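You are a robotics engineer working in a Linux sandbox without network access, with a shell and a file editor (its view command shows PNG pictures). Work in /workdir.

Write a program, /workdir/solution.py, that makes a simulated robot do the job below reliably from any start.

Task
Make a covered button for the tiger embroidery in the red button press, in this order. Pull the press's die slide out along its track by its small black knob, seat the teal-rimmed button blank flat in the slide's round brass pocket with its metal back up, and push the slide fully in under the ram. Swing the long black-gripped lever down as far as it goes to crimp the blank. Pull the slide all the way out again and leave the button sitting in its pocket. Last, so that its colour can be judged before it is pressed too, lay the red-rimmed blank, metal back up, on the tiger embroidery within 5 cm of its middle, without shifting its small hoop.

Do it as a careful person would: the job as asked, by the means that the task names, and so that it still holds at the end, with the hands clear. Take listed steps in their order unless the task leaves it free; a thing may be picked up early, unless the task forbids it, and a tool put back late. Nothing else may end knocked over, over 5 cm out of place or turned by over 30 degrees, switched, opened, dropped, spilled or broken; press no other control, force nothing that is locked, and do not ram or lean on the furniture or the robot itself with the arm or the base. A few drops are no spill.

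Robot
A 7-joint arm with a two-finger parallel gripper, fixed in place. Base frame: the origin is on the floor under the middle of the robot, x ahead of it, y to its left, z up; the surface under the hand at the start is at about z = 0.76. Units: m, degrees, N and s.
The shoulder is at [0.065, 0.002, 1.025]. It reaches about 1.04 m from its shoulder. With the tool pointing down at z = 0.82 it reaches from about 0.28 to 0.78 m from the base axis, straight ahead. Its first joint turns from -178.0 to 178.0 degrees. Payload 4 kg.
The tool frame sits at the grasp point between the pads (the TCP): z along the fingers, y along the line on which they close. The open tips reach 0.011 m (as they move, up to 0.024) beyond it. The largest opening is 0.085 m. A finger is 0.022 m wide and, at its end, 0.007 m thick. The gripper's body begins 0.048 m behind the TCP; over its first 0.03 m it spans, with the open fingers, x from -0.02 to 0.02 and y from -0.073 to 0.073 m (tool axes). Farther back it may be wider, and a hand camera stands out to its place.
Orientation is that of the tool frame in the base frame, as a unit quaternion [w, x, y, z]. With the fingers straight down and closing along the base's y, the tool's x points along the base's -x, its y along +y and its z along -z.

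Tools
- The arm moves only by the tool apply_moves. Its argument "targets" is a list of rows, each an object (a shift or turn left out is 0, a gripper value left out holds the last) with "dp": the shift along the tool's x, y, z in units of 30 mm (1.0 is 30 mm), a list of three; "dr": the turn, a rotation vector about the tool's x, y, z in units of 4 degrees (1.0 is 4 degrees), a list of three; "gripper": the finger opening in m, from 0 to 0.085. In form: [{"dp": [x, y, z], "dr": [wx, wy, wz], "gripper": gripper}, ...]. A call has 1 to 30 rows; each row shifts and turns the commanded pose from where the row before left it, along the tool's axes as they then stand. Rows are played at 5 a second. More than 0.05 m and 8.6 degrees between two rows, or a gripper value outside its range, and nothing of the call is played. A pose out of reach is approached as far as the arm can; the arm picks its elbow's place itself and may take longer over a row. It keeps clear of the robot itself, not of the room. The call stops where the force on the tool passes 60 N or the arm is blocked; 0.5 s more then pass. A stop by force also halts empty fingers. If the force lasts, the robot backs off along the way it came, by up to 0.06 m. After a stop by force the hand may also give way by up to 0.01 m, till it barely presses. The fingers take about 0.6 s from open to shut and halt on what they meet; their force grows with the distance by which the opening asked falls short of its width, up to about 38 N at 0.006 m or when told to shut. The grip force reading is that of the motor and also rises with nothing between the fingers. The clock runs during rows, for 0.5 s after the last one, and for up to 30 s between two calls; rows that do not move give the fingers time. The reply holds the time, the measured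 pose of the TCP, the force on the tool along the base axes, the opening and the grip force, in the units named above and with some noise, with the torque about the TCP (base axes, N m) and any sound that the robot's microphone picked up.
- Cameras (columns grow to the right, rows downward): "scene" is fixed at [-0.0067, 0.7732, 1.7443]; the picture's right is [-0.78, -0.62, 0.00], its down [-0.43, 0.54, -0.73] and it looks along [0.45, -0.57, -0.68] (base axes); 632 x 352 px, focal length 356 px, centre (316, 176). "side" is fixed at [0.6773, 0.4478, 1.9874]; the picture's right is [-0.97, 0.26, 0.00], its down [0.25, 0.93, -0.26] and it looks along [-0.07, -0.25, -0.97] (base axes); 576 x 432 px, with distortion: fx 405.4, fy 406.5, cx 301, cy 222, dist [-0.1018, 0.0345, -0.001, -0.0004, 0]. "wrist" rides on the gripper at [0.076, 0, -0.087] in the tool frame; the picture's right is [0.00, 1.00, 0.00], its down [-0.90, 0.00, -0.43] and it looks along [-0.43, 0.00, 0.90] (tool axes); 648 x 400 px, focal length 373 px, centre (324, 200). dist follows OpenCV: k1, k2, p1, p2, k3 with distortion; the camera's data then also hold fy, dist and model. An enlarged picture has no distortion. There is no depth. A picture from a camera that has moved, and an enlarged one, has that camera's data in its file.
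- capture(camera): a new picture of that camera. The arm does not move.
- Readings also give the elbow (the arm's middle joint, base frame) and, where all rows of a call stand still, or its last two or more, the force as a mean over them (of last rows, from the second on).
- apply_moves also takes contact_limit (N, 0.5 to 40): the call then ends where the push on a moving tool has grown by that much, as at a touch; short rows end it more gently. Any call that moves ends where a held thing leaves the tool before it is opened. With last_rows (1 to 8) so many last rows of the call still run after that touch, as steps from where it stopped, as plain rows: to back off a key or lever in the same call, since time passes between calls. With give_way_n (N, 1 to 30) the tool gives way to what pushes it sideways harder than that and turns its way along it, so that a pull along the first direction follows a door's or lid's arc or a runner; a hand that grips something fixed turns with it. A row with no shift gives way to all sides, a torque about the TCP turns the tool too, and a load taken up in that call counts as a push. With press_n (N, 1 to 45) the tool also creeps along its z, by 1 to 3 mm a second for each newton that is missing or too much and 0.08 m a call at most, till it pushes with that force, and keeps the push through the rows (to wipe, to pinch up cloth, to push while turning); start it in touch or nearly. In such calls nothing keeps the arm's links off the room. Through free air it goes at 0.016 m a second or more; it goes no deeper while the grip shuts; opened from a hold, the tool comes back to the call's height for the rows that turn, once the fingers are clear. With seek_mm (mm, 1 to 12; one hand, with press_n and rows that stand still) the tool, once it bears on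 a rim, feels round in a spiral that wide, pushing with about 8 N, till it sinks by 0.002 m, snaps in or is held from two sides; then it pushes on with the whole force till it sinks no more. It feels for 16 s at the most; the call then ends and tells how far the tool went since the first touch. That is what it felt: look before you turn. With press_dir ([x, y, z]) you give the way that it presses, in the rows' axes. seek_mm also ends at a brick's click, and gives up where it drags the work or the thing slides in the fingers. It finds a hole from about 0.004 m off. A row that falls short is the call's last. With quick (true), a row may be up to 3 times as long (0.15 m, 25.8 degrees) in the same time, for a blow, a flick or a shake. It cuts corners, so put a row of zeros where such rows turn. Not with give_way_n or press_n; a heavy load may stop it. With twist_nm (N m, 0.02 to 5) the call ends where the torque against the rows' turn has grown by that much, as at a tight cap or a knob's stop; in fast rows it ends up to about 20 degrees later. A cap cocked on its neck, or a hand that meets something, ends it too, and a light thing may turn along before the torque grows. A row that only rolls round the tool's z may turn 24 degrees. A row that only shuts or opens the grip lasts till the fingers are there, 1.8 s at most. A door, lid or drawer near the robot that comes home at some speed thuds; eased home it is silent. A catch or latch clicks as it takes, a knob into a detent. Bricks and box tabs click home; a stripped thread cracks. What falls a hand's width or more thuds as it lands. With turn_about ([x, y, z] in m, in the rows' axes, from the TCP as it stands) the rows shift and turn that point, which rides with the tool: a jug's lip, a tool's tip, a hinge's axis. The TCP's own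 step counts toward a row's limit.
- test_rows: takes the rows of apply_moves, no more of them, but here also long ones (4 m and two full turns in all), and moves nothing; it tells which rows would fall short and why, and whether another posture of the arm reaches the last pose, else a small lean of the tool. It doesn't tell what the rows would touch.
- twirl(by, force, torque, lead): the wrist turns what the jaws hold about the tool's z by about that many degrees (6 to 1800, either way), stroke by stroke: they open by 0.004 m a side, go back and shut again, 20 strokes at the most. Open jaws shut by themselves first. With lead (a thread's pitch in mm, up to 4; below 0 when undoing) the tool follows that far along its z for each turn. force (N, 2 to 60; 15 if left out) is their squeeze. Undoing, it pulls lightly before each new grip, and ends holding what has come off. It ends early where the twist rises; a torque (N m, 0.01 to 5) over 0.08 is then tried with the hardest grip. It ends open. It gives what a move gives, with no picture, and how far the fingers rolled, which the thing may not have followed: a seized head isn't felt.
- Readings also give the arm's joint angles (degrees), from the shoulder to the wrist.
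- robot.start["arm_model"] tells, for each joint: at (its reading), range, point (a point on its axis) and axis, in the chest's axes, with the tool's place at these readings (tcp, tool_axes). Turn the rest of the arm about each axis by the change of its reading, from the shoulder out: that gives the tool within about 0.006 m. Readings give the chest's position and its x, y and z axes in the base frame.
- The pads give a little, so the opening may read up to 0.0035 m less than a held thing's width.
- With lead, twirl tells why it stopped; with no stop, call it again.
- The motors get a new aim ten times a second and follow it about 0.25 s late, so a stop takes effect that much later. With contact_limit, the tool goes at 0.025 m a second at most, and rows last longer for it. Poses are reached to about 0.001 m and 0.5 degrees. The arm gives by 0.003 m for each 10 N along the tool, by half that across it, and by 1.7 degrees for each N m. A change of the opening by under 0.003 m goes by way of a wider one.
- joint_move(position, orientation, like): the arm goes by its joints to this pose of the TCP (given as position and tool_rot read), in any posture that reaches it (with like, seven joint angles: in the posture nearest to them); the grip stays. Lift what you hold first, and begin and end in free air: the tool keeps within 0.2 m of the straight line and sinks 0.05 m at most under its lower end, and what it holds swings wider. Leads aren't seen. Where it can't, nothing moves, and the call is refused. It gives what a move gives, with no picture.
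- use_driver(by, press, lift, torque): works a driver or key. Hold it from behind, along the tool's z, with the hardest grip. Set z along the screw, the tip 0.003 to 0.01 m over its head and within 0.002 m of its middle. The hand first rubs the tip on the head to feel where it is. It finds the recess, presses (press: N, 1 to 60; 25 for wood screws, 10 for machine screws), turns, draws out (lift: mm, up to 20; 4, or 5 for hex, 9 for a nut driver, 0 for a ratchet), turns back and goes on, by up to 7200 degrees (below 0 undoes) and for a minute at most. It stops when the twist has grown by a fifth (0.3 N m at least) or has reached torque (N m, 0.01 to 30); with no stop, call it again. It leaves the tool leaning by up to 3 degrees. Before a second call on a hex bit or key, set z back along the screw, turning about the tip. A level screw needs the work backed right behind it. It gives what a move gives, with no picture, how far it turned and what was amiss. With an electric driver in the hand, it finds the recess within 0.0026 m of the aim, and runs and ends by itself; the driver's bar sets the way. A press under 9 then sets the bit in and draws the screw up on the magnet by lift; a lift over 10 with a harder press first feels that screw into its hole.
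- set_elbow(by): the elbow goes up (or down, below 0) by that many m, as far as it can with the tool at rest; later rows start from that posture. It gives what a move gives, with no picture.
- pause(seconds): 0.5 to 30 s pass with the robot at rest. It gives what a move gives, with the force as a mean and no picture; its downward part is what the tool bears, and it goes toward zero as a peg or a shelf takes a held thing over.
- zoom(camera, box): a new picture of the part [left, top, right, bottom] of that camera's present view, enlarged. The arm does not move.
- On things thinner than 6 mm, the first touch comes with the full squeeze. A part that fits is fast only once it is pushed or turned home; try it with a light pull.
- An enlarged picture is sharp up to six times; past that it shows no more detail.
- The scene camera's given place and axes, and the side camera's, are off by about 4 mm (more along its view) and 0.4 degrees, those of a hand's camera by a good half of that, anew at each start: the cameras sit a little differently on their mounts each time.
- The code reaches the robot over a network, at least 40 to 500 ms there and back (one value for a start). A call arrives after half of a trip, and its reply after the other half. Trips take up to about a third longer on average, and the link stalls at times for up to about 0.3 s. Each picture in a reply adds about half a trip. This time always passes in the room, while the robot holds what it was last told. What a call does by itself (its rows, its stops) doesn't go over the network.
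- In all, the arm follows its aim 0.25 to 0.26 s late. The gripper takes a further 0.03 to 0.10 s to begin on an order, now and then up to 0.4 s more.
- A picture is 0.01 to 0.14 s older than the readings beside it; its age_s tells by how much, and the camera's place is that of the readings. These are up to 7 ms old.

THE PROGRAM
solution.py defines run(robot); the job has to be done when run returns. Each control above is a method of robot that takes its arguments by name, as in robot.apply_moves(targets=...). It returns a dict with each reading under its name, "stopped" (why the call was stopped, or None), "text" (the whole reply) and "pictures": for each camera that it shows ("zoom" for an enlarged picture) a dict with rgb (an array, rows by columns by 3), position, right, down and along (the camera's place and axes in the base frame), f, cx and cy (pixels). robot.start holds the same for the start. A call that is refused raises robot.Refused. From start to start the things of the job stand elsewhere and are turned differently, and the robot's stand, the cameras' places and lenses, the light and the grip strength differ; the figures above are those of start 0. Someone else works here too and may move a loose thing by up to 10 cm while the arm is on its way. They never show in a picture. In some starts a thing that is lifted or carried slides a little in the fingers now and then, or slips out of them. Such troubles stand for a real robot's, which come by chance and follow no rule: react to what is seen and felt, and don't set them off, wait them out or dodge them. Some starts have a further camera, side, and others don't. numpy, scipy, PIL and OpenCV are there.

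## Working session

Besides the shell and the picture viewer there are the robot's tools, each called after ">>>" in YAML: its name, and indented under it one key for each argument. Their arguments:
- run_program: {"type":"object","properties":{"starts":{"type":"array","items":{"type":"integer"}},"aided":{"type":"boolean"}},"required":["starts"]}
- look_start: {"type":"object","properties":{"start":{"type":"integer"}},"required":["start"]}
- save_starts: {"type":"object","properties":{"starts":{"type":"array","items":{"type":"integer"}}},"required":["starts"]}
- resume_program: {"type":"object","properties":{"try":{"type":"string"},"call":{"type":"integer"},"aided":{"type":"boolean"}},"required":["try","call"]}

Start 0 reads:
time: 0.0
position: [0.3764, -0.0163, 1.1872]
tool_rot: [0.001, 0.0, 1.0, 0.0]
ft_force: [0.3, 0.4, -0.1]
moment: [0.0, 0.02, 0.01]
opening: 0.0851
finger_force: 0.1
joint angles: [107.4, -28.1, 68.7, 81.3, 27.4, 107.5, 147.7]
elbow: [0.1267, -0.1806, 1.3976]
chest position: [0.0001, -0.0001, 1.0248]
chest axes: [[1.0, 0.0, 0.0], [0.0, 1.0, 0.0], [0.0, 0.0, 1.0]]
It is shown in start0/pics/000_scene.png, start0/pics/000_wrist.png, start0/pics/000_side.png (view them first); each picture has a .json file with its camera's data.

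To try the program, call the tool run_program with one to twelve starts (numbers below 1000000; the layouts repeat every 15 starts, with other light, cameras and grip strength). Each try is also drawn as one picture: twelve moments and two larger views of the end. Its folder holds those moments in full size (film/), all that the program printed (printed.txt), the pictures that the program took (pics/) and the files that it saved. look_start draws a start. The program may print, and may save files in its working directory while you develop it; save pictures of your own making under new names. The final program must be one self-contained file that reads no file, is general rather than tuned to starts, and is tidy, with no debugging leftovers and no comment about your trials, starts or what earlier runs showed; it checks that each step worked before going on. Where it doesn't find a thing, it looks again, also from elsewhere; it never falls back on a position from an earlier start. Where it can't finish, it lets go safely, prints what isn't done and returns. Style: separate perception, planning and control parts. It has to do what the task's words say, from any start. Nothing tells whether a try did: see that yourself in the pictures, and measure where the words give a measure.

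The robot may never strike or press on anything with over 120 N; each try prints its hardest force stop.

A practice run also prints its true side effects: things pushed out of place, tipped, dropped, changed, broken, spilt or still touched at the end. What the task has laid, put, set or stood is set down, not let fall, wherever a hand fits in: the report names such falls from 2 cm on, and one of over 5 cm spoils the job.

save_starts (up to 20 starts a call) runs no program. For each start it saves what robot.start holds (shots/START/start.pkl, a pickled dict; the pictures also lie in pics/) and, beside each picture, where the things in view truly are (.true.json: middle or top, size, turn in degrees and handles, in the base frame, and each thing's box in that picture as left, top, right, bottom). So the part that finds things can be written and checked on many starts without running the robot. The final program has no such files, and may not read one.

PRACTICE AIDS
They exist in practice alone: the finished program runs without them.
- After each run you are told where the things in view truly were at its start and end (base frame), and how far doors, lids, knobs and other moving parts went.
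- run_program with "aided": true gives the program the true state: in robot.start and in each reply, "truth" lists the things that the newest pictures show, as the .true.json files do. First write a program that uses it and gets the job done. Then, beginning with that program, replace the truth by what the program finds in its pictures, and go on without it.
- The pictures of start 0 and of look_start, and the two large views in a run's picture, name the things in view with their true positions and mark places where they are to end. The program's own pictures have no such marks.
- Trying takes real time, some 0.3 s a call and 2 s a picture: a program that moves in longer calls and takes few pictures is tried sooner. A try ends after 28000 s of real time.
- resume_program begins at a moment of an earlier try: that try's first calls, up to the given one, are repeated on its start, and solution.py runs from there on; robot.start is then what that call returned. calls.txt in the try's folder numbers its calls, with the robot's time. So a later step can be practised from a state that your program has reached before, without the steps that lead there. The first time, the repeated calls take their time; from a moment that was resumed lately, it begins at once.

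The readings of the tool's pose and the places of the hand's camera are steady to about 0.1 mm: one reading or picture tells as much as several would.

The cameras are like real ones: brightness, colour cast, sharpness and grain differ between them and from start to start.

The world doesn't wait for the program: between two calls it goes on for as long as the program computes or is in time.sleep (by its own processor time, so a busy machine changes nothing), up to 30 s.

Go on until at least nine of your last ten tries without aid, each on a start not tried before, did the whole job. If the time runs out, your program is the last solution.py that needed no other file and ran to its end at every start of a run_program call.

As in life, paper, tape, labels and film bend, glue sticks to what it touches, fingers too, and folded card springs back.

```bash
cd /workdir; ls -laR . | head -50; cat start0/pics/*.json; nproc; python3 -c "import cv2, scipy, numpy; print(cv2.__version__, scipy.__version__, numpy.__version__)"; python3 --version
```

```text
.:
total 16
drwxr-xr-x  4 agent agent 4096 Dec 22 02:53 .
drwxr-xr-x 22 root  root  4096 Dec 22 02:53 ..
drwxr-xr-x  2 agent agent 4096 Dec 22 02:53 pics
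drwxr-xr-x  3 agent agent 4096 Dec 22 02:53 start0

./pics:
total 8
drwxr-xr-x 2 agent agent 4096 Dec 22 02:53 .
drwxr-xr-x 4 agent agent 4096 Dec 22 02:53 ..

./start0:
total 12
drwxr-xr-x 3 agent agent 4096 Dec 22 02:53 .
drwxr-xr-x 4 agent agent 4096 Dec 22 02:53 ..
drwxr-xr-x 2 agent agent 4096 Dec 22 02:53 pics

./start0/pics:
total 1008
drwxr-xr-x 2 agent agent   4096 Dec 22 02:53 .
drwxr-xr-x 3 agent agent   4096 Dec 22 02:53 ..
-rw-r--r-- 1 agent agent    197 Jan  1  1970 000_scene.json
-rw-r--r-- 1 agent agent 333596 Jan  1  1970 000_scene.png
-rw-r--r-- 1 agent agent    277 Jan  1  1970 000_side.json
-rw-r--r-- 1 agent agent 349656 Jan  1  1970 000_side.png
-rw-r--r-- 1 agent agent    195 Jan  1  1970 000_wrist.json
-rw-r--r-- 1 agent agent 320631 Jan  1  1970 000_wrist.png
{"position": [-0.0067, 0.7732, 1.7443], "right": [-0.783, -0.622, 0.0], "down": [-0.4256, 0.5358, -0.7292], "along": [0.4536, -0.571, -0.6843], "f": 356.1, "cx": 316.0, "cy": 176.0, "age_s": 0.026}{"position": [0.6773, 0.4478, 1.9874], "right": [-0.9663, 0.2572, 0.0], "down": [0.2484, 0.9333, -0.2593], "along": [-0.0667, -0.2506, -0.9658], "f": 405.4, "cx": 301.0, "cy": 222.0, "fy": 406.5, "dist": [-0.1018, 0.0345, -0.001, -0.0004, 0], "model": "radial", "age_s": 0.033}{"position": [0.3003, -0.0158, 1.2747], "right": [-0.0011, 1.0, -0.0006], "down": [0.9026, 0.0012, 0.4306], "along": [0.4306, -0.0, -0.9026], "f": 372.8, "cx": 324.0, "cy": 200.0, "age_s": 0.022}2
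4.12.0 1.16.1 2.3.5
Python 3.13.15
```

View /workdir/start0/pics/000_scene.png

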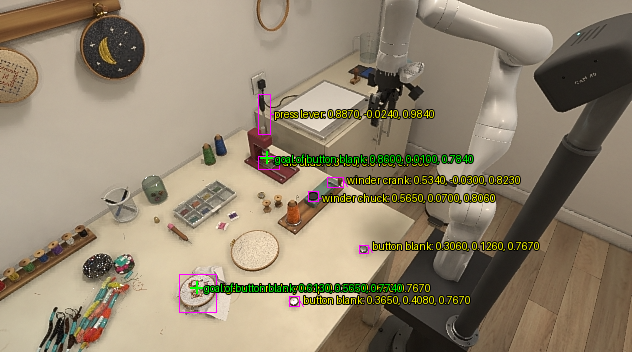

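View /workdir/start0/pics/000_wrist.png

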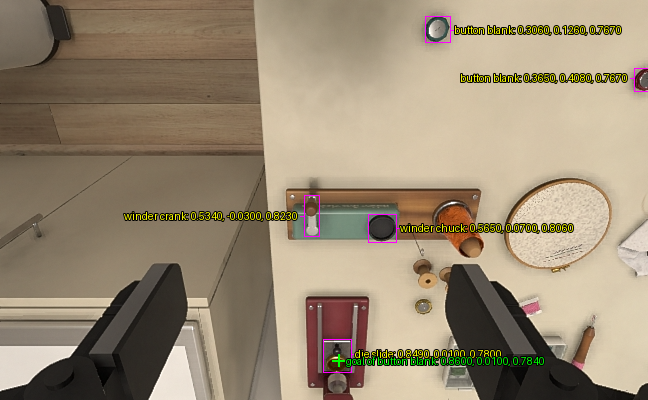

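View /workdir/start0/pics/000_side.png

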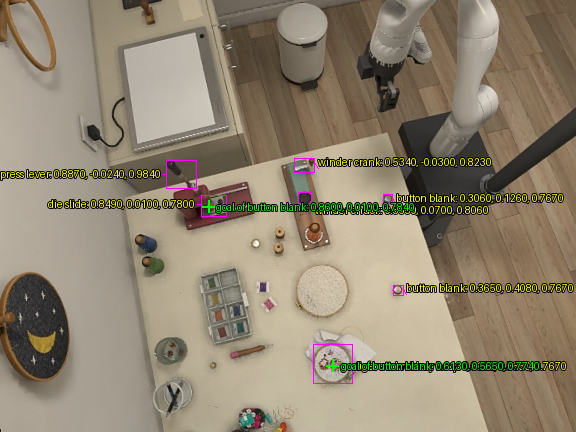

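>>> save_starts:
  starts: [0,1,2,3,4,5,6,7,8,9,10,11,12,13,14,15,16,17,18,19]

```text
shots/0: start.pkl, pics/000_scene.true.json, pics/000_wrist.true.json, pics/000_side.true.json
shots/1: start.pkl, pics/000_scene.true.json, pics/000_wrist.true.json, pics/000_side.true.json
shots/2: start.pkl, pics/000_scene.true.json, pics/000_wrist.true.json, pics/000_side.true.json
shots/3: start.pkl, pics/000_scene.true.json, pics/000_wrist.true.json, pics/000_side.true.json
shots/4: start.pkl, pics/000_scene.true.json, pics/000_wrist.true.json, pics/000_side.true.json
shots/5: start.pkl, pics/000_scene.true.json, pics/000_wrist.true.json, pics/000_side.true.json
shots/6: start.pkl, pics/000_scene.true.json, pics/000_wrist.true.json, pics/000_side.true.json
shots/7: start.pkl, pics/000_scene.true.json, pics/000_wrist.true.json, pics/000_side.true.json
shots/8: start.pkl, pics/000_scene.true.json, pics/000_wrist.true.json, pics/000_side.true.json
shots/9: start.pkl, pics/000_scene.true.json, pics/000_wrist.true.json, pics/000_side.true.json
shots/10: start.pkl, pics/000_scene.true.json, pics/000_wrist.true.json, pics/000_side.true.json
shots/11: start.pkl, pics/000_scene.true.json, pics/000_wrist.true.json, pics/000_side.true.json
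shots/12: start.pkl, pics/000_scene.true.json, pics/000_wrist.true.json, pics/000_side.true.json
shots/13: start.pkl, pics/000_scene.true.json, pics/000_wrist.true.json, pics/000_side.true.json
shots/14: start.pkl, pics/000_scene.true.json, pics/000_wrist.true.json, pics/000_side.true.json
shots/15: start.pkl, pics/000_scene.true.json, pics/000_wrist.true.json, pics/000_side.true.json
shots/16: start.pkl, pics/000_scene.true.json, pics/000_wrist.true.json, pics/000_side.true.json
shots/17: start.pkl, pics/000_scene.true.json, pics/000_wrist.true.json, pics/000_side.true.json
shots/18: start.pkl, pics/000_scene.true.json, pics/000_wrist.true.json, pics/000_side.true.json
shots/19: start.pkl, pics/000_scene.true.json, pics/000_wrist.true.json, pics/000_side.true.json
```

```bash
cd /workdir; ls -R shots/0; for c in scene wrist side; do cat shots/0/pics/000_$c.true.json; echo; done; python3 -c "
import pickle
d=pickle.load(open('shots/0/start.pkl','rb'))
for k,v in d.items():
    if k=='pictures':
        for c,p in v.items(): print(c,{a:(b if a!='rgb' else b.shape) for a,b in p.items()})
    else: print(k,v)
"
```

```text
shots/0:
pics
start.pkl

shots/0/pics:
000_scene.json
000_scene.png
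000_scene.true.json
000_side.json
000_side.png
000_side.true.json
000_wrist.json
000_wrist.png
000_wrist.true.json
{"time_s": 0.0, "things": [{"name": "die slide", "centre": [0.849, 0.01, 0.78], "handles": [[0.82, 0.01, 0.798]], "moves": "slides", "axis": [-1.0, 0.0, 0.0], "now": 0.0, "shut_open": [0.0, 0.08], "box": [258, 156, 279, 169]}, {"name": "button blank", "centre": [0.306, 0.126, 0.767], "size": [0.029, 0.029, 0.014], "yaw": 133.0, "tilt": 0, "foot_top_z": [0.76, 0.774], "box": [359, 245, 368, 253]}, {"name": "press die", "top": [0.86, 0.01, 0.784], "size": [0.032, 0.032], "yaw": -90.0}, {"name": "press lever", "centre": [0.887, -0.024, 0.984], "handles": [[0.889, -0.024, 1.035]], "moves": "turns", "axis": [0.0, -1.0, 0.0], "pivot": [0.882, -0.024, 0.885], "now": -0.0, "shut_open": [0.0, 90.0], "box": [258, 94, 270, 134]}, {"name": "button blank", "centre": [0.365, 0.408, 0.767], "size": [0.029, 0.029, 0.014], "yaw": 71.0, "tilt": 0, "foot_top_z": [0.76, 0.774], "box": [289, 296, 299, 306]}, {"name": "tiger embroidery hoop", "centre": [0.613, 0.565, 0.767], "size": [0.108, 0.116, 0.013], "yaw": 10.0, "tilt": 0, "foot_top_z": [0.76, 0.773], "box": [179, 274, 216, 312]}, {"name": "winder crank", "centre": [0.534, -0.03, 0.823], "handles": [[0.517, -0.03, 0.836]], "moves": "turns", "axis": [0.0, 0.0, 1.0], "pivot": [0.565, -0.03, 0.802], "now": 0.0, "shut_open": [0.0, 360.0], "box": [327, 177, 343, 187]}, {"name": "winder chuck", "centre": [0.565, 0.07, 0.806], "moves": "turns", "axis": [0.0, 0.0, 1.0], "pivot": [0.565, 0.07, 0.802], "now": 0.0, "shut_open": [0.0, 360.0], "box": [308, 191, 318, 201]}]}
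{"time_s": 0.0, "things": [{"name": "die slide", "centre": [0.849, 0.01, 0.78], "handles": [[0.82, 0.01, 0.798]], "moves": "slides", "axis": [-1.0, 0.0, 0.0], "now": 0.0, "shut_open": [0.0, 0.08], "box": [323, 339, 351, 372]}, {"name": "button blank", "centre": [0.306, 0.126, 0.767], "size": [0.029, 0.029, 0.014], "yaw": 133.0, "tilt": 0, "foot_top_z": [0.76, 0.774], "box": [425, 16, 450, 42]}, {"name": "press die", "top": [0.86, 0.01, 0.784], "size": [0.032, 0.032], "yaw": -90.0}, {"name": "press lever", "centre": [0.887, -0.024, 0.984], "handles": [[0.889, -0.024, 1.035]], "moves": "turns", "axis": [0.0, -1.0, 0.0], "pivot": [0.882, -0.024, 0.885], "now": -0.0, "shut_open": [0.0, 90.0]}, {"name": "button blank", "centre": [0.365, 0.408, 0.767], "size": [0.029, 0.029, 0.014], "yaw": 71.0, "tilt": 0, "foot_top_z": [0.76, 0.774], "box": [634, 68, 648, 91]}, {"name": "tiger embroidery hoop", "centre": [0.613, 0.565, 0.767], "size": [0.108, 0.116, 0.013], "yaw": 10.0, "tilt": 0, "foot_top_z": [0.76, 0.773]}, {"name": "winder crank", "centre": [0.534, -0.03, 0.823], "handles": [[0.517, -0.03, 0.836]], "moves": "turns", "axis": [0.0, 0.0, 1.0], "pivot": [0.565, -0.03, 0.802], "now": 0.0, "shut_open": [0.0, 360.0], "box": [304, 195, 319, 236]}, {"name": "winder chuck", "centre": [0.565, 0.07, 0.806], "moves": "turns", "axis": [0.0, 0.0, 1.0], "pivot": [0.565, 0.07, 0.802], "now": 0.0, "shut_open": [0.0, 360.0], "box": [368, 214, 396, 242]}]}
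{"time_s": 0.0, "things": [{"name": "die slide", "centre": [0.849, 0.01, 0.78], "handles": [[0.82, 0.01, 0.798]], "moves": "slides", "axis": [-1.0, 0.0, 0.0], "now": 0.0, "shut_open": [0.0, 0.08], "box": [201, 195, 226, 216]}, {"name": "button blank", "centre": [0.306, 0.126, 0.767], "size": [0.029, 0.029, 0.014], "yaw": 133.0, "tilt": 0, "foot_top_z": [0.76, 0.774], "box": [383, 194, 392, 203]}, {"name": "press die", "top": [0.86, 0.01, 0.784], "size": [0.032, 0.032], "yaw": -90.0}, {"name": "press lever", "centre": [0.887, -0.024, 0.984], "handles": [[0.889, -0.024, 1.035]], "moves": "turns", "axis": [0.0, -1.0, 0.0], "pivot": [0.882, -0.024, 0.885], "now": -0.0, "shut_open": [0.0, 90.0], "box": [166, 160, 196, 188]}, {"name": "button blank", "centre": [0.365, 0.408, 0.767], "size": [0.029, 0.029, 0.014], "yaw": 71.0, "tilt": 0, "foot_top_z": [0.76, 0.774], "box": [393, 285, 403, 295]}, {"name": "tiger embroidery hoop", "centre": [0.613, 0.565, 0.767], "size": [0.108, 0.116, 0.013], "yaw": 10.0, "tilt": 0, "foot_top_z": [0.76, 0.773], "box": [313, 344, 352, 383]}, {"name": "winder crank", "centre": [0.534, -0.03, 0.823], "handles": [[0.517, -0.03, 0.836]], "moves": "turns", "axis": [0.0, 0.0, 1.0], "pivot": [0.565, -0.03, 0.802], "now": 0.0, "shut_open": [0.0, 360.0], "box": [294, 158, 314, 172]}, {"name": "winder chuck", "centre": [0.565, 0.07, 0.806], "moves": "turns", "axis": [0.0, 0.0, 1.0], "pivot": [0.565, 0.07, 0.802], "now": 0.0, "shut_open": [0.0, 360.0], "box": [298, 192, 311, 205]}]}
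stopped None
text time: 0.0
position: [0.3764, -0.0163, 1.1872]
tool_rot: [0.001, 0.0, 1.0, 0.0]
ft_force: [0.3, 0.4, -0.1]
moment: [0.0, 0.02, 0.01]
opening: 0.0851
finger_force: 0.1
joint angles: [107.4, -28.1, 68.7, 81.3, 27.4, 107.5, 147.7]
elbow: [0.1267, -0.1806, 1.3976]
chest position: [0.0001, -0.0001, 1.0248]
chest axes: [[1.0, 0.0, 0.0], [0.0, 1.0, 0.0], [0.0, 0.0, 1.0]]
time 0.0
position [0.3764, -0.0163, 1.1872]
tool_rot [0.001, 0.0, 1.0, 0.0]
ft_force [0.3, 0.4, -0.1]
moment [0.0, 0.02, 0.01]
opening 0.0851
finger_force 0.1
joint angles [107.4, -28.1, 68.7, 81.3, 27.4, 107.5, 147.7]
elbow [0.1267, -0.1806, 1.3976]
chest position [0.0001, -0.0001, 1.0248]
chest axes [[1.0, 0.0, 0.0], [0.0, 1.0, 0.0], [0.0, 0.0, 1.0]]
scene {'position': array([-0.0067,  0.7732,  1.7443]), 'right': array([-0.783, -0.622,  0.   ]), 'down': array([-0.4256,  0.5358, -0.7292]), 'along': array([ 0.4536, -0.571 , -0.6843]), 'f': 356.1, 'cx': 316.0, 'cy': 176.0, 'age_s': 0.026, 'rgb': (352, 632, 3)}
wrist {'position': array([ 0.3003, -0.0158,  1.2747]), 'right': array([-1.1e-03,  1.0e+00, -6.0e-04]), 'down': array([0.9026, 0.0012, 0.4306]), 'along': array([ 0.4306, -0.    , -0.9026]), 'f': 372.8, 'cx': 324.0, 'cy': 200.0, 'age_s': 0.022, 'rgb': (400, 648, 3)}
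side {'position': array([0.6773, 0.4478, 1.9874]), 'right': array([-0.9663,  0.2572,  0.    ]), 'down': array([ 0.2484,  0.9333, -0.2593]), 'along': array([-0.0667, -0.2506, -0.9658]), 'f': 405.4, 'cx': 301.0, 'cy': 222.0, 'fy': 406.5, 'dist': array([-0.1018,  0.0345, -0.001 , -0.0004,  0.    ]), 'model': 'radial', 'age_s': 0.033, 'rgb': (432, 576, 3)}
arm_model {'at': [107.38, -28.06, 68.73, 81.29, 27.39, 107.53, 147.67], 'range': [[-175.0, 175.0], [-126.0, 126.0], [-175.0, 175.0], [2.0, 145.0], [-175.0, 175.0], [-117.0, 117.0], [-175.0, 175.0]], 'point': [[0.06, 0.0, -0.1284], [0.0651, 0.0016, 0.0], [0.1008, -0.0909, 0.1856], [0.1266, -0.1811, 0.3741], [0.2908, -0.0706, 0.4399], [0.376, -0.0165, 0.4719], [0.3761, -0.0163, 0.3045]], 'axis': [[0.0, 0.0, 1.0], [-0.9543, -0.2988, 0.0], [-0.1406, 0.4489, -0.8824], [-0.5919, 0.6764, 0.4384], [-0.8058, -0.5092, -0.3023], [-0.5341, 0.8454, -0.0002], [-0.001, -0.0004, 1.0]], 'slides': [False, False, False, False, False, False, False], 'tcp': [0.3763, -0.0163, 0.1624], 'tool_axes': [[-1.0, 0.0008, -0.001], [0.0008, 1.0, 0.0004], [0.001, 0.0004, -1.0]]}
```

```bash
cd /workdir; cat > summ.py <<'E'
import pickle, json, numpy as np
for s in range(20):
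    d=pickle.load(open(f'shots/{s}/start.pkl','rb'))
    print('---',s,d['position'],d['tool_rot'],d['chest position'],d['joint angles'],{c:(p['rgb'].shape[:2],p['f'],'dist' in p) for c,p in d['pictures'].items()})
    seen=set()
    for c in d['pictures']:
        t=json.load(open(f'shots/{s}/pics/000_{c}.true.json'))
        for th in t['things']:
            th.pop('box',None)
            k=json.dumps(th)
            if k in seen: continue
            seen.add(k)
            if 'winder' in th['name']: continue
            print('   ',th['name'],th.get('centre',th.get('top')),th.get('handles',''),th.get('axis',''),th.get('pivot',''),th.get('shut_open',''),th.get('now',''),th.get('size',''),th.get('yaw',''),th.get('tilt',''))
E
python3 summ.py
```

```text
--- 0 [0.3764, -0.0163, 1.1872] [0.001, 0.0, 1.0, 0.0] [0.0001, -0.0001, 1.0248] [107.4, -28.1, 68.7, 81.3, 27.4, 107.5, 147.7] {'scene': ((352, 632), 356.1, False), 'wrist': ((400, 648), 372.8, False), 'side': ((432, 576), 405.4, True)}
    die slide [0.849, 0.01, 0.78] [[0.82, 0.01, 0.798]] [-1.0, 0.0, 0.0]  [0.0, 0.08] 0.0   
    button blank [0.306, 0.126, 0.767]      [0.029, 0.029, 0.014] 133.0 0
    press die [0.86, 0.01, 0.784]      [0.032, 0.032] -90.0 
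    press lever [0.887, -0.024, 0.984] [[0.889, -0.024, 1.035]] [0.0, -1.0, 0.0] [0.882, -0.024, 0.885] [0.0, 90.0] -0.0   
    button blank [0.365, 0.408, 0.767]      [0.029, 0.029, 0.014] 71.0 0
    tiger embroidery hoop [0.613, 0.565, 0.767]      [0.108, 0.116, 0.013] 10.0 0
--- 1 [0.3753, -0.0279, 1.1511] [0.001, 0.0, 1.0, -0.001] [0.0002, -0.0001, 1.0249] [-121.7, -31.7, -67.4, 85.6, -30.3, 105.4, -131.1] {'scene': ((352, 632), 450.0, False), 'wrist': ((400, 648), 372.8, False), 'side': ((432, 576), 486.7, True)}
    die slide [0.799, -0.19, 0.78] [[0.77, -0.19, 0.798]] [-1.0, 0.0, 0.0]  [0.0, 0.08] 0.0   
    button blank [0.354, -0.164, 0.767]      [0.029, 0.029, 0.014] -90.0 0
    press die [0.81, -0.19, 0.784]      [0.032, 0.032] -90.0 
    press lever [0.837, -0.224, 0.984] [[0.839, -0.224, 1.035]] [0.0, -1.0, 0.0] [0.832, -0.224, 0.885] [0.0, 90.0] -0.0   
    button blank [0.394, 0.126, 0.767]      [0.029, 0.029, 0.014] -161.0 0
    tiger embroidery hoop [0.614, 0.551, 0.767]      [0.108, 0.116, 0.013] -90.0 0
    floss cone [0.515, -0.02, 0.824]      [0.048, 0.047, 0.096] -90.0 0
    empty spool [0.615, -0.05, 0.78]      [0.03, 0.029, 0.04] -90.0 0
--- 2 [0.3611, 0.1051, 1.1506] [0.0, 0.0, 1.0, 0.0] [0.0, -0.0001, 1.0248] [-51.7, 14.6, -89.3, 85.1, 14.7, 94.6, 143.6] {'scene': ((352, 632), 423.6, False), 'wrist': ((400, 648), 372.8, False), 'side': ((432, 576), 370.1, True)}
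    die slide [0.849, 0.01, 0.78] [[0.82, 0.01, 0.798]] [-1.0, 0.0, 0.0]  [0.0, 0.08] 0.0   
    button blank [0.338, 0.043, 0.767]      [0.029, 0.029, 0.014] -32.0 0
    press die [0.86, 0.01, 0.784]      [0.032, 0.032] -90.0 
    press lever [0.887, -0.024, 0.984] [[0.889, -0.024, 1.035]] [0.0, -1.0, 0.0] [0.882, -0.024, 0.885] [0.0, 90.0] -0.0   
    button blank [0.342, 0.348, 0.767]      [0.029, 0.029, 0.014] 7.0 0
    tiger embroidery hoop [0.563, 0.591, 0.767]      [0.108, 0.116, 0.013] 91.0 0
    floss cone [0.565, 0.18, 0.824]      [0.048, 0.047, 0.096] -90.0 0
--- 3 [0.37, -0.0678, 1.1892] [0.0, 0.0, 1.0, 0.0] [0.0, -0.0001, 1.0249] [1.1, 0.7, 14.0, 79.6, -0.2, 99.8, -167.1] {'scene': ((352, 632), 418.5, False), 'wrist': ((400, 648), 372.8, False), 'side': ((432, 576), 341.7, True)}
    die slide [0.466, -0.735, 0.78] [[0.445, -0.714, 0.798]] [-0.71, 0.71, 0.0]  [0.0, 0.08] 0.0   
    button blank [0.14, -0.305, 0.767]      [0.029, 0.029, 0.014] 88.0 0
    press die [0.474, -0.742, 0.784]      [0.032, 0.032] -135.0 
    press lever [0.469, -0.786, 0.984] [[0.471, -0.787, 1.035]] [-0.71, -0.71, 0.0] [0.465, -0.782, 0.885] [0.0, 90.0] -0.0   
    button blank [0.322, -0.309, 0.767]      [0.029, 0.029, 0.014] -68.0 0
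    tiger embroidery hoop [0.687, 0.018, 0.767]      [0.108, 0.116, 0.013] 12.0 0
--- 4 [0.3599, 0.1089, 1.2209] [0.0, 0.0, 1.0, 0.0] [-0.0001, 0.0, 1.0248] [128.5, -20.3, 77.0, 73.6, 21.1, 109.9, 135.1] {'scene': ((352, 632), 336.3, False), 'wrist': ((400, 648), 372.8, False), 'side': ((432, 576), 530.6, True)}
    die slide [0.799, -0.14, 0.78] [[0.77, -0.14, 0.798]] [-1.0, 0.0, 0.0]  [0.0, 0.08] 0.0   
    button blank [0.314, -0.012, 0.767]      [0.029, 0.029, 0.014] 82.0 0
    press die [0.81, -0.14, 0.784]      [0.032, 0.032] -90.0 
    press lever [0.837, -0.174, 0.984] [[0.839, -0.174, 1.035]] [0.0, -1.0, 0.0] [0.832, -0.174, 0.885] [0.0, 90.0] -0.0   
    button blank [0.368, 0.261, 0.767]      [0.029, 0.029, 0.014] -75.0 0
    tiger embroidery hoop [0.538, 0.439, 0.767]      [0.108, 0.116, 0.013] 5.0 0
    floss cone [0.515, 0.03, 0.824]      [0.048, 0.047, 0.096] -90.0 0
--- 5 [0.3328, -0.1753, 1.2105] [0.0, 0.0, 1.0, 0.0] [0.0, -0.0, 1.0248] [-7.9, 2.1, 26.7, 74.4, -1.0, 103.8, -145.7] {'scene': ((352, 632), 295.5, False), 'wrist': ((400, 648), 372.8, False), 'side': ((432, 576), 354.8, True)}
    die slide [0.849, 0.01, 0.78] [[0.82, 0.01, 0.798]] [-1.0, 0.0, 0.0]  [0.0, 0.08] 0.0   
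    button blank [0.507, 0.059, 0.767]      [0.029, 0.029, 0.014] 66.0 0
    press die [0.86, 0.01, 0.784]      [0.032, 0.032] -90.0 
    press lever [0.887, -0.024, 0.984] [[0.889, -0.024, 1.035]] [0.0, -1.0, 0.0] [0.882, -0.024, 0.885] [0.0, 90.0] -0.0   
    button blank [0.357, 0.324, 0.767]      [0.029, 0.029, 0.014] -7.0 0
    tiger embroidery hoop [0.528, 0.566, 0.767]      [0.108, 0.116, 0.013] -16.0 0
--- 6 [0.3871, 0.2477, 1.151] [0.0, 0.0, 1.0, 0.0] [0.0001, -0.0001, 1.0249] [35.4, 13.4, -2.2, 71.8, 0.6, 94.8, 142.5] {'scene': ((352, 632), 363.4, False), 'wrist': ((400, 648), 372.8, False), 'side': ((432, 576), 545.8, True)}
    die slide [0.849, -0.09, 0.78] [[0.82, -0.09, 0.798]] [-1.0, 0.0, 0.0]  [0.0, 0.08] 0.0   
    button blank [0.361, 0.039, 0.767]      [0.029, 0.029, 0.014] -89.0 0
    press die [0.86, -0.09, 0.784]      [0.032, 0.032] -90.0 
    press lever [0.887, -0.124, 0.984] [[0.889, -0.124, 1.035]] [0.0, -1.0, 0.0] [0.882, -0.124, 0.885] [0.0, 90.0] -0.0   
    button blank [0.372, 0.329, 0.767]      [0.029, 0.029, 0.014] -1.0 0
    tiger embroidery hoop [0.57, 0.492, 0.767]      [0.108, 0.116, 0.013] 156.0 0
    floss cone [0.565, 0.08, 0.824]      [0.048, 0.047, 0.096] -90.0 0
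    practice hoop [0.59, 0.252, 0.765]      [0.158, 0.169, 0.011] -70.0 0
--- 7 [0.1108, -0.3596, 1.1508] [0.0, 0.0, 1.0, 0.0] [0.0, -0.0001, 1.0249] [-77.5, 6.6, 5.5, 80.2, -0.6, 93.2, -97.1] {'scene': ((352, 632), 354.9, False), 'wrist': ((400, 648), 372.8, False), 'side': ((432, 576), 452.9, True)}
    die slide [0.502, -0.699, 0.78] [[0.481, -0.679, 0.798]] [-0.71, 0.71, 0.0]  [0.0, 0.08] 0.0   
    button blank [0.212, -0.226, 0.767]      [0.029, 0.029, 0.014] -99.0 0
    press die [0.509, -0.707, 0.784]      [0.032, 0.032] -135.0 
    press lever [0.504, -0.75, 0.984] [[0.506, -0.752, 1.035]] [-0.71, -0.71, 0.0] [0.501, -0.747, 0.885] [0.0, 90.0] -0.0   
    button blank [0.421, -0.052, 0.767]      [0.029, 0.029, 0.014] 124.0 0
    tiger embroidery hoop [0.689, -0.114, 0.767]      [0.108, 0.116, 0.013] 173.0 0
--- 8 [0.3762, -0.0164, 1.1506] [0.001, 0.0, 1.0, 0.0] [-0.0, -0.0001, 1.0248] [-120.8, -33.4, -65.9, 85.6, -31.7, 106.7, -131.0] {'scene': ((352, 632), 479.1, False), 'wrist': ((400, 648), 372.8, False), 'side': ((432, 576), 451.8, True)}
    die slide [0.799, -0.14, 0.78] [[0.77, -0.14, 0.798]] [-1.0, 0.0, 0.0]  [0.0, 0.08] 0.0   
    button blank [0.452, -0.037, 0.767]      [0.029, 0.029, 0.014] -135.0 0
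    press die [0.81, -0.14, 0.784]      [0.032, 0.032] -90.0 
    press lever [0.837, -0.174, 0.984] [[0.839, -0.174, 1.035]] [0.0, -1.0, 0.0] [0.832, -0.174, 0.885] [0.0, 90.0] -0.0   
    button blank [0.417, 0.065, 0.767]      [0.029, 0.029, 0.014] -62.0 0
    tiger embroidery hoop [0.605, 0.412, 0.767]      [0.108, 0.116, 0.013] -79.0 0
    floss cone [0.515, 0.03, 0.824]      [0.048, 0.047, 0.096] -90.0 0
    empty spool [0.615, 0.0, 0.78]      [0.03, 0.029, 0.04] -90.0 0
--- 9 [0.3267, 0.2701, 1.1904] [0.0, 0.0, 1.0, 0.0] [-0.0001, -0.0001, 1.0247] [45.6, 9.7, 0.6, 69.2, -0.1, 101.1, 135.0] {'scene': ((352, 632), 326.2, False), 'wrist': ((400, 648), 372.8, False), 'side': ((432, 576), 441.1, True)}
    die slide [0.849, 0.01, 0.78] [[0.82, 0.01, 0.798]] [-1.0, 0.0, 0.0]  [0.0, 0.08] 0.0   
    button blank [0.473, 0.033, 0.767]      [0.029, 0.029, 0.014] -132.0 0
    press die [0.86, 0.01, 0.784]      [0.032, 0.032] -90.0 
    press lever [0.887, -0.024, 0.984] [[0.889, -0.024, 1.035]] [0.0, -1.0, 0.0] [0.882, -0.024, 0.885] [0.0, 90.0] -0.0   
    button blank [0.421, 0.3, 0.767]      [0.029, 0.029, 0.014] -4.0 0
    tiger embroidery hoop [0.651, 0.576, 0.767]      [0.108, 0.116, 0.013] -37.0 0
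--- 10 [0.3729, 0.0536, 1.1507] [0.001, 0.001, 1.0, 0.0] [0.0001, -0.0001, 1.0248] [116.6, -27.2, 70.4, 88.4, 26.0, 100.2, 136.5] {'scene': ((352, 632), 483.3, False), 'wrist': ((400, 648), 372.8, False), 'side': ((432, 576), 462.1, True)}
    die slide [0.799, -0.14, 0.78] [[0.77, -0.14, 0.798]] [-1.0, 0.0, 0.0]  [0.0, 0.08] 0.0   
    button blank [0.332, -0.119, 0.767]      [0.029, 0.029, 0.014] 79.0 0
    press die [0.81, -0.14, 0.784]      [0.032, 0.032] -90.0 
    press lever [0.837, -0.174, 0.984] [[0.839, -0.174, 1.035]] [0.0, -1.0, 0.0] [0.832, -0.174, 0.885] [0.0, 90.0] -0.0   
    button blank [0.324, 0.165, 0.767]      [0.029, 0.029, 0.014] 104.0 0
    tiger embroidery hoop [0.533, 0.398, 0.767]      [0.108, 0.116, 0.013] -4.0 0
    floss cone [0.515, 0.03, 0.824]      [0.048, 0.047, 0.096] -90.0 0
    practice hoop [0.54, 0.202, 0.765]      [0.158, 0.169, 0.011] -70.0 0
    empty spool [0.615, 0.0, 0.78]      [0.03, 0.029, 0.04] -90.0 0
--- 11 [0.3445, -0.1512, 1.1779] [0.0, 0.0, 1.0, 0.0] [-0.0001, 0.0001, 1.0248] [-18.3, 1.2, 10.3, 81.2, -0.2, 97.6, -151.5] {'scene': ((352, 632), 351.3, False), 'wrist': ((400, 648), 372.8, False), 'side': ((432, 576), 397.4, True)}
    die slide [0.799, -0.19, 0.78] [[0.77, -0.19, 0.798]] [-1.0, 0.0, 0.0]  [0.0, 0.08] 0.0   
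    button blank [0.361, -0.117, 0.767]      [0.029, 0.029, 0.014] -6.0 0
    press die [0.81, -0.19, 0.784]      [0.032, 0.032] -90.0 
    press lever [0.837, -0.224, 0.984] [[0.839, -0.224, 1.035]] [0.0, -1.0, 0.0] [0.832, -0.224, 0.885] [0.0, 90.0] -0.0   
    button blank [0.307, 0.118, 0.767]      [0.029, 0.029, 0.014] -28.0 0
    tiger embroidery hoop [0.614, 0.552, 0.767]      [0.108, 0.116, 0.013] -90.0 0
    floss cone [0.515, -0.02, 0.824]      [0.048, 0.047, 0.096] -90.0 0
--- 12 [0.3681, 0.079, 1.1839] [0.0, 0.001, 1.0, 0.0] [-0.0, -0.0001, 1.0249] [119.4, -22.0, 73.8, 81.8, 21.8, 103.5, 138.5] {'scene': ((352, 632), 324.6, False), 'wrist': ((400, 648), 372.8, False), 'side': ((432, 576), 455.1, True)}
    die slide [0.799, -0.14, 0.78] [[0.77, -0.14, 0.798]] [-1.0, 0.0, 0.0]  [0.0, 0.08] 0.0   
    button blank [0.271, -0.037, 0.767]      [0.029, 0.029, 0.014] -136.0 0
    press die [0.81, -0.14, 0.784]      [0.032, 0.032] -90.0 
    press lever [0.837, -0.174, 0.984] [[0.839, -0.174, 1.035]] [0.0, -1.0, 0.0] [0.832, -0.174, 0.885] [0.0, 90.0] -0.0   
    button blank [0.382, 0.188, 0.767]      [0.029, 0.029, 0.014] 10.0 0
    tiger embroidery hoop [0.56, 0.431, 0.767]      [0.108, 0.116, 0.013] -132.0 0
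    floss cone [0.515, 0.03, 0.824]      [0.048, 0.047, 0.096] -90.0 0
--- 13 [0.4122, 0.15, 1.151] [0.001, 0.0, 1.0, 0.0] [-0.0, 0.0001, 1.0249] [-1.0, 11.6, -31.0, 76.0, 6.0, 94.0, 151.0] {'scene': ((352, 632), 455.5, False), 'wrist': ((400, 648), 372.8, False), 'side': ((432, 576), 370.5, True)}
    die slide [0.849, 0.01, 0.78] [[0.82, 0.01, 0.798]] [-1.0, 0.0, 0.0]  [0.0, 0.08] 0.0   
    button blank [0.36, 0.03, 0.767]      [0.029, 0.029, 0.014] -46.0 0
    press die [0.86, 0.01, 0.784]      [0.032, 0.032] -90.0 
    press lever [0.887, -0.024, 0.984] [[0.889, -0.024, 1.035]] [0.0, -1.0, 0.0] [0.882, -0.024, 0.885] [0.0, 90.0] -0.0   
    button blank [0.369, 0.284, 0.767]      [0.029, 0.029, 0.014] -68.0 0
    tiger embroidery hoop [0.529, 0.604, 0.767]      [0.108, 0.116, 0.013] -170.0 0
    floss cone [0.565, 0.18, 0.824]      [0.048, 0.047, 0.096] -90.0 0
    empty spool [0.665, 0.15, 0.78]      [0.03, 0.029, 0.04] -90.0 0
--- 14 [0.3762, -0.0129, 1.207] [0.001, 0.0, 1.0, 0.0] [0.0, 0.0002, 1.0247] [106.2, -23.7, 72.3, 77.1, 23.9, 108.8, 152.7] {'scene': ((352, 632), 470.5, False), 'wrist': ((400, 648), 372.8, False), 'side': ((432, 576), 396.8, True)}
    die slide [0.502, -0.699, 0.78] [[0.481, -0.679, 0.798]] [-0.71, 0.71, 0.0]  [0.0, 0.08] 0.0   
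    button blank [0.155, -0.319, 0.767]      [0.029, 0.029, 0.014] 166.0 0
    press die [0.509, -0.707, 0.784]      [0.032, 0.032] -135.0 
    press lever [0.504, -0.75, 0.984] [[0.506, -0.752, 1.035]] [-0.71, -0.71, 0.0] [0.501, -0.747, 0.885] [0.0, 90.0] -0.0   
    button blank [0.388, -0.106, 0.767]      [0.029, 0.029, 0.014] -27.0 0
    tiger embroidery hoop [0.769, 0.166, 0.767]      [0.108, 0.116, 0.013] -139.0 0
--- 15 [0.3581, 0.1166, 1.1922] [0.001, 0.001, 1.0, 0.0] [-0.0002, 0.0001, 1.0249] [124.2, -17.7, 78.0, 79.9, 17.8, 103.2, 137.4] {'scene': ((352, 632), 323.2, False), 'wrist': ((400, 648), 372.8, False), 'side': ((432, 576), 522.8, True)}
    die slide [0.849, 0.01, 0.78] [[0.82, 0.01, 0.798]] [-1.0, 0.0, 0.0]  [0.0, 0.08] 0.0   
    button blank [0.306, 0.126, 0.767]      [0.029, 0.029, 0.014] 133.0 0
    press die [0.86, 0.01, 0.784]      [0.032, 0.032] -90.0 
    press lever [0.887, -0.024, 0.984] [[0.889, -0.024, 1.035]] [0.0, -1.0, 0.0] [0.882, -0.024, 0.885] [0.0, 90.0] -0.0   
    button blank [0.365, 0.408, 0.767]      [0.029, 0.029, 0.014] 71.0 0
    tiger embroidery hoop [0.613, 0.565, 0.767]      [0.108, 0.116, 0.013] 10.0 0
    floss cone [0.565, 0.18, 0.824]      [0.048, 0.047, 0.096] -90.0 0
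--- 16 [0.3754, -0.027, 1.175] [0.0, 0.001, 1.0, 0.0] [-0.0, -0.0001, 1.0249] [101.3, -24.7, 71.5, 83.8, 24.0, 103.2, 154.3] {'scene': ((352, 632), 409.0, False), 'wrist': ((400, 648), 372.8, False), 'side': ((432, 576), 433.5, True)}
    die slide [0.799, -0.19, 0.78] [[0.77, -0.19, 0.798]] [-1.0, 0.0, 0.0]  [0.0, 0.08] 0.0   
    button blank [0.354, -0.164, 0.767]      [0.029, 0.029, 0.014] -90.0 0
    press die [0.81, -0.19, 0.784]      [0.032, 0.032] -90.0 
    press lever [0.837, -0.224, 0.984] [[0.839, -0.224, 1.035]] [0.0, -1.0, 0.0] [0.832, -0.224, 0.885] [0.0, 90.0] -0.0   
    button blank [0.394, 0.126, 0.767]      [0.029, 0.029, 0.014] -161.0 0
    tiger embroidery hoop [0.614, 0.551, 0.767]      [0.108, 0.116, 0.013] -90.0 0
    floss cone [0.515, -0.02, 0.824]      [0.048, 0.047, 0.096] -90.0 0
--- 17 [0.2591, 0.2729, 1.1506] [0.0, 0.0, 1.0, 0.0] [-0.0, 0.0001, 1.0248] [52.1, 3.3, -1.7, 83.9, 0.1, 92.8, 126.2] {'scene': ((352, 632), 352.9, False), 'wrist': ((400, 648), 372.8, False), 'side': ((432, 576), 472.2, True)}
    die slide [0.849, 0.01, 0.78] [[0.82, 0.01, 0.798]] [-1.0, 0.0, 0.0]  [0.0, 0.08] 0.0   
    button blank [0.338, 0.043, 0.767]      [0.029, 0.029, 0.014] -32.0 0
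    press die [0.86, 0.01, 0.784]      [0.032, 0.032] -90.0 
    press lever [0.887, -0.024, 0.984] [[0.889, -0.024, 1.035]] [0.0, -1.0, 0.0] [0.882, -0.024, 0.885] [0.0, 90.0] -0.0   
    button blank [0.342, 0.348, 0.767]      [0.029, 0.029, 0.014] 7.0 0
    tiger embroidery hoop [0.563, 0.591, 0.767]      [0.108, 0.116, 0.013] 91.0 0
--- 18 [0.1864, -0.3266, 1.1805] [0.0, 0.0, 1.0, 0.0] [-0.0, -0.0, 1.0249] [-43.5, 5.1, 29.2, 77.0, -2.5, 98.5, -107.7] {'scene': ((352, 632), 449.8, False), 'wrist': ((400, 648), 372.8, False), 'side': ((432, 576), 406.3, True)}
    die slide [0.466, -0.735, 0.78] [[0.446, -0.714, 0.798]] [-0.71, 0.71, 0.0]  [0.0, 0.08] 0.0   
    button blank [0.14, -0.305, 0.767]      [0.029, 0.029, 0.014] 88.0 0
    press die [0.474, -0.742, 0.784]      [0.032, 0.032] -135.0 
    press lever [0.469, -0.785, 0.984] [[0.471, -0.787, 1.035]] [-0.71, -0.71, 0.0] [0.465, -0.782, 0.885] [0.0, 90.0] -0.0   
    button blank [0.322, -0.309, 0.767]      [0.029, 0.029, 0.014] -68.0 0
    tiger embroidery hoop [0.687, 0.019, 0.767]      [0.108, 0.116, 0.013] 12.0 0
    floss cone [0.385, -0.414, 0.824]      [0.048, 0.047, 0.096] -135.0 0
--- 19 [0.3697, 0.273, 1.1756] [0.0, 0.0, 1.0, 0.0] [-0.0001, 0.0001, 1.0246] [41.8, 14.1, 0.9, 66.3, -0.2, 99.6, 139.0] {'scene': ((352, 632), 350.8, False), 'wrist': ((400, 648), 372.8, False), 'side': ((432, 576), 545.8, True)}
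    die slide [0.799, -0.14, 0.78] [[0.77, -0.14, 0.798]] [-1.0, 0.0, 0.0]  [0.0, 0.08] 0.0   
    button blank [0.314, -0.012, 0.767]      [0.029, 0.029, 0.014] 82.0 0
    press die [0.81, -0.14, 0.784]      [0.032, 0.032] -90.0 
    press lever [0.837, -0.174, 0.984] [[0.839, -0.174, 1.035]] [0.0, -1.0, 0.0] [0.832, -0.174, 0.885] [0.0, 90.0] -0.0   
    button blank [0.368, 0.261, 0.767]      [0.029, 0.029, 0.014] -75.0 0
    tiger embroidery hoop [0.538, 0.439, 0.767]      [0.108, 0.116, 0.013] 5.0 0
    practice hoop [0.54, 0.202, 0.765]      [0.158, 0.169, 0.011] -70.0 0
```

```bash
cd /workdir; cat > mont.py <<'E'
import pickle, numpy as np, cv2,sys
for cam in ['scene','wrist']:
  for part,ss in enumerate([range(0,6),range(6,12),range(12,18)]):
    ims=[]
    for s in ss:
        d=pickle.load(open(f'shots/{s}/start.pkl','rb'))
        im=d['pictures'][cam]['rgb'][:,:,::-1].copy()
        c=np.zeros((480,700,3),np.uint8); h,w=im.shape[:2]; c[:min(h,480),:min(w,700)]=im[:480,:700]
        cv2.putText(c,str(s),(5,25),0,0.9,(0,255,0),2)
        ims.append(c)
    cv2.imwrite(f'pics/m_{cam}{part}.png',np.vstack([np.hstack(ims[i:i+2]) for i in (0,2,4)]))
E
python3 mont.py
```

```text
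(no output)
```

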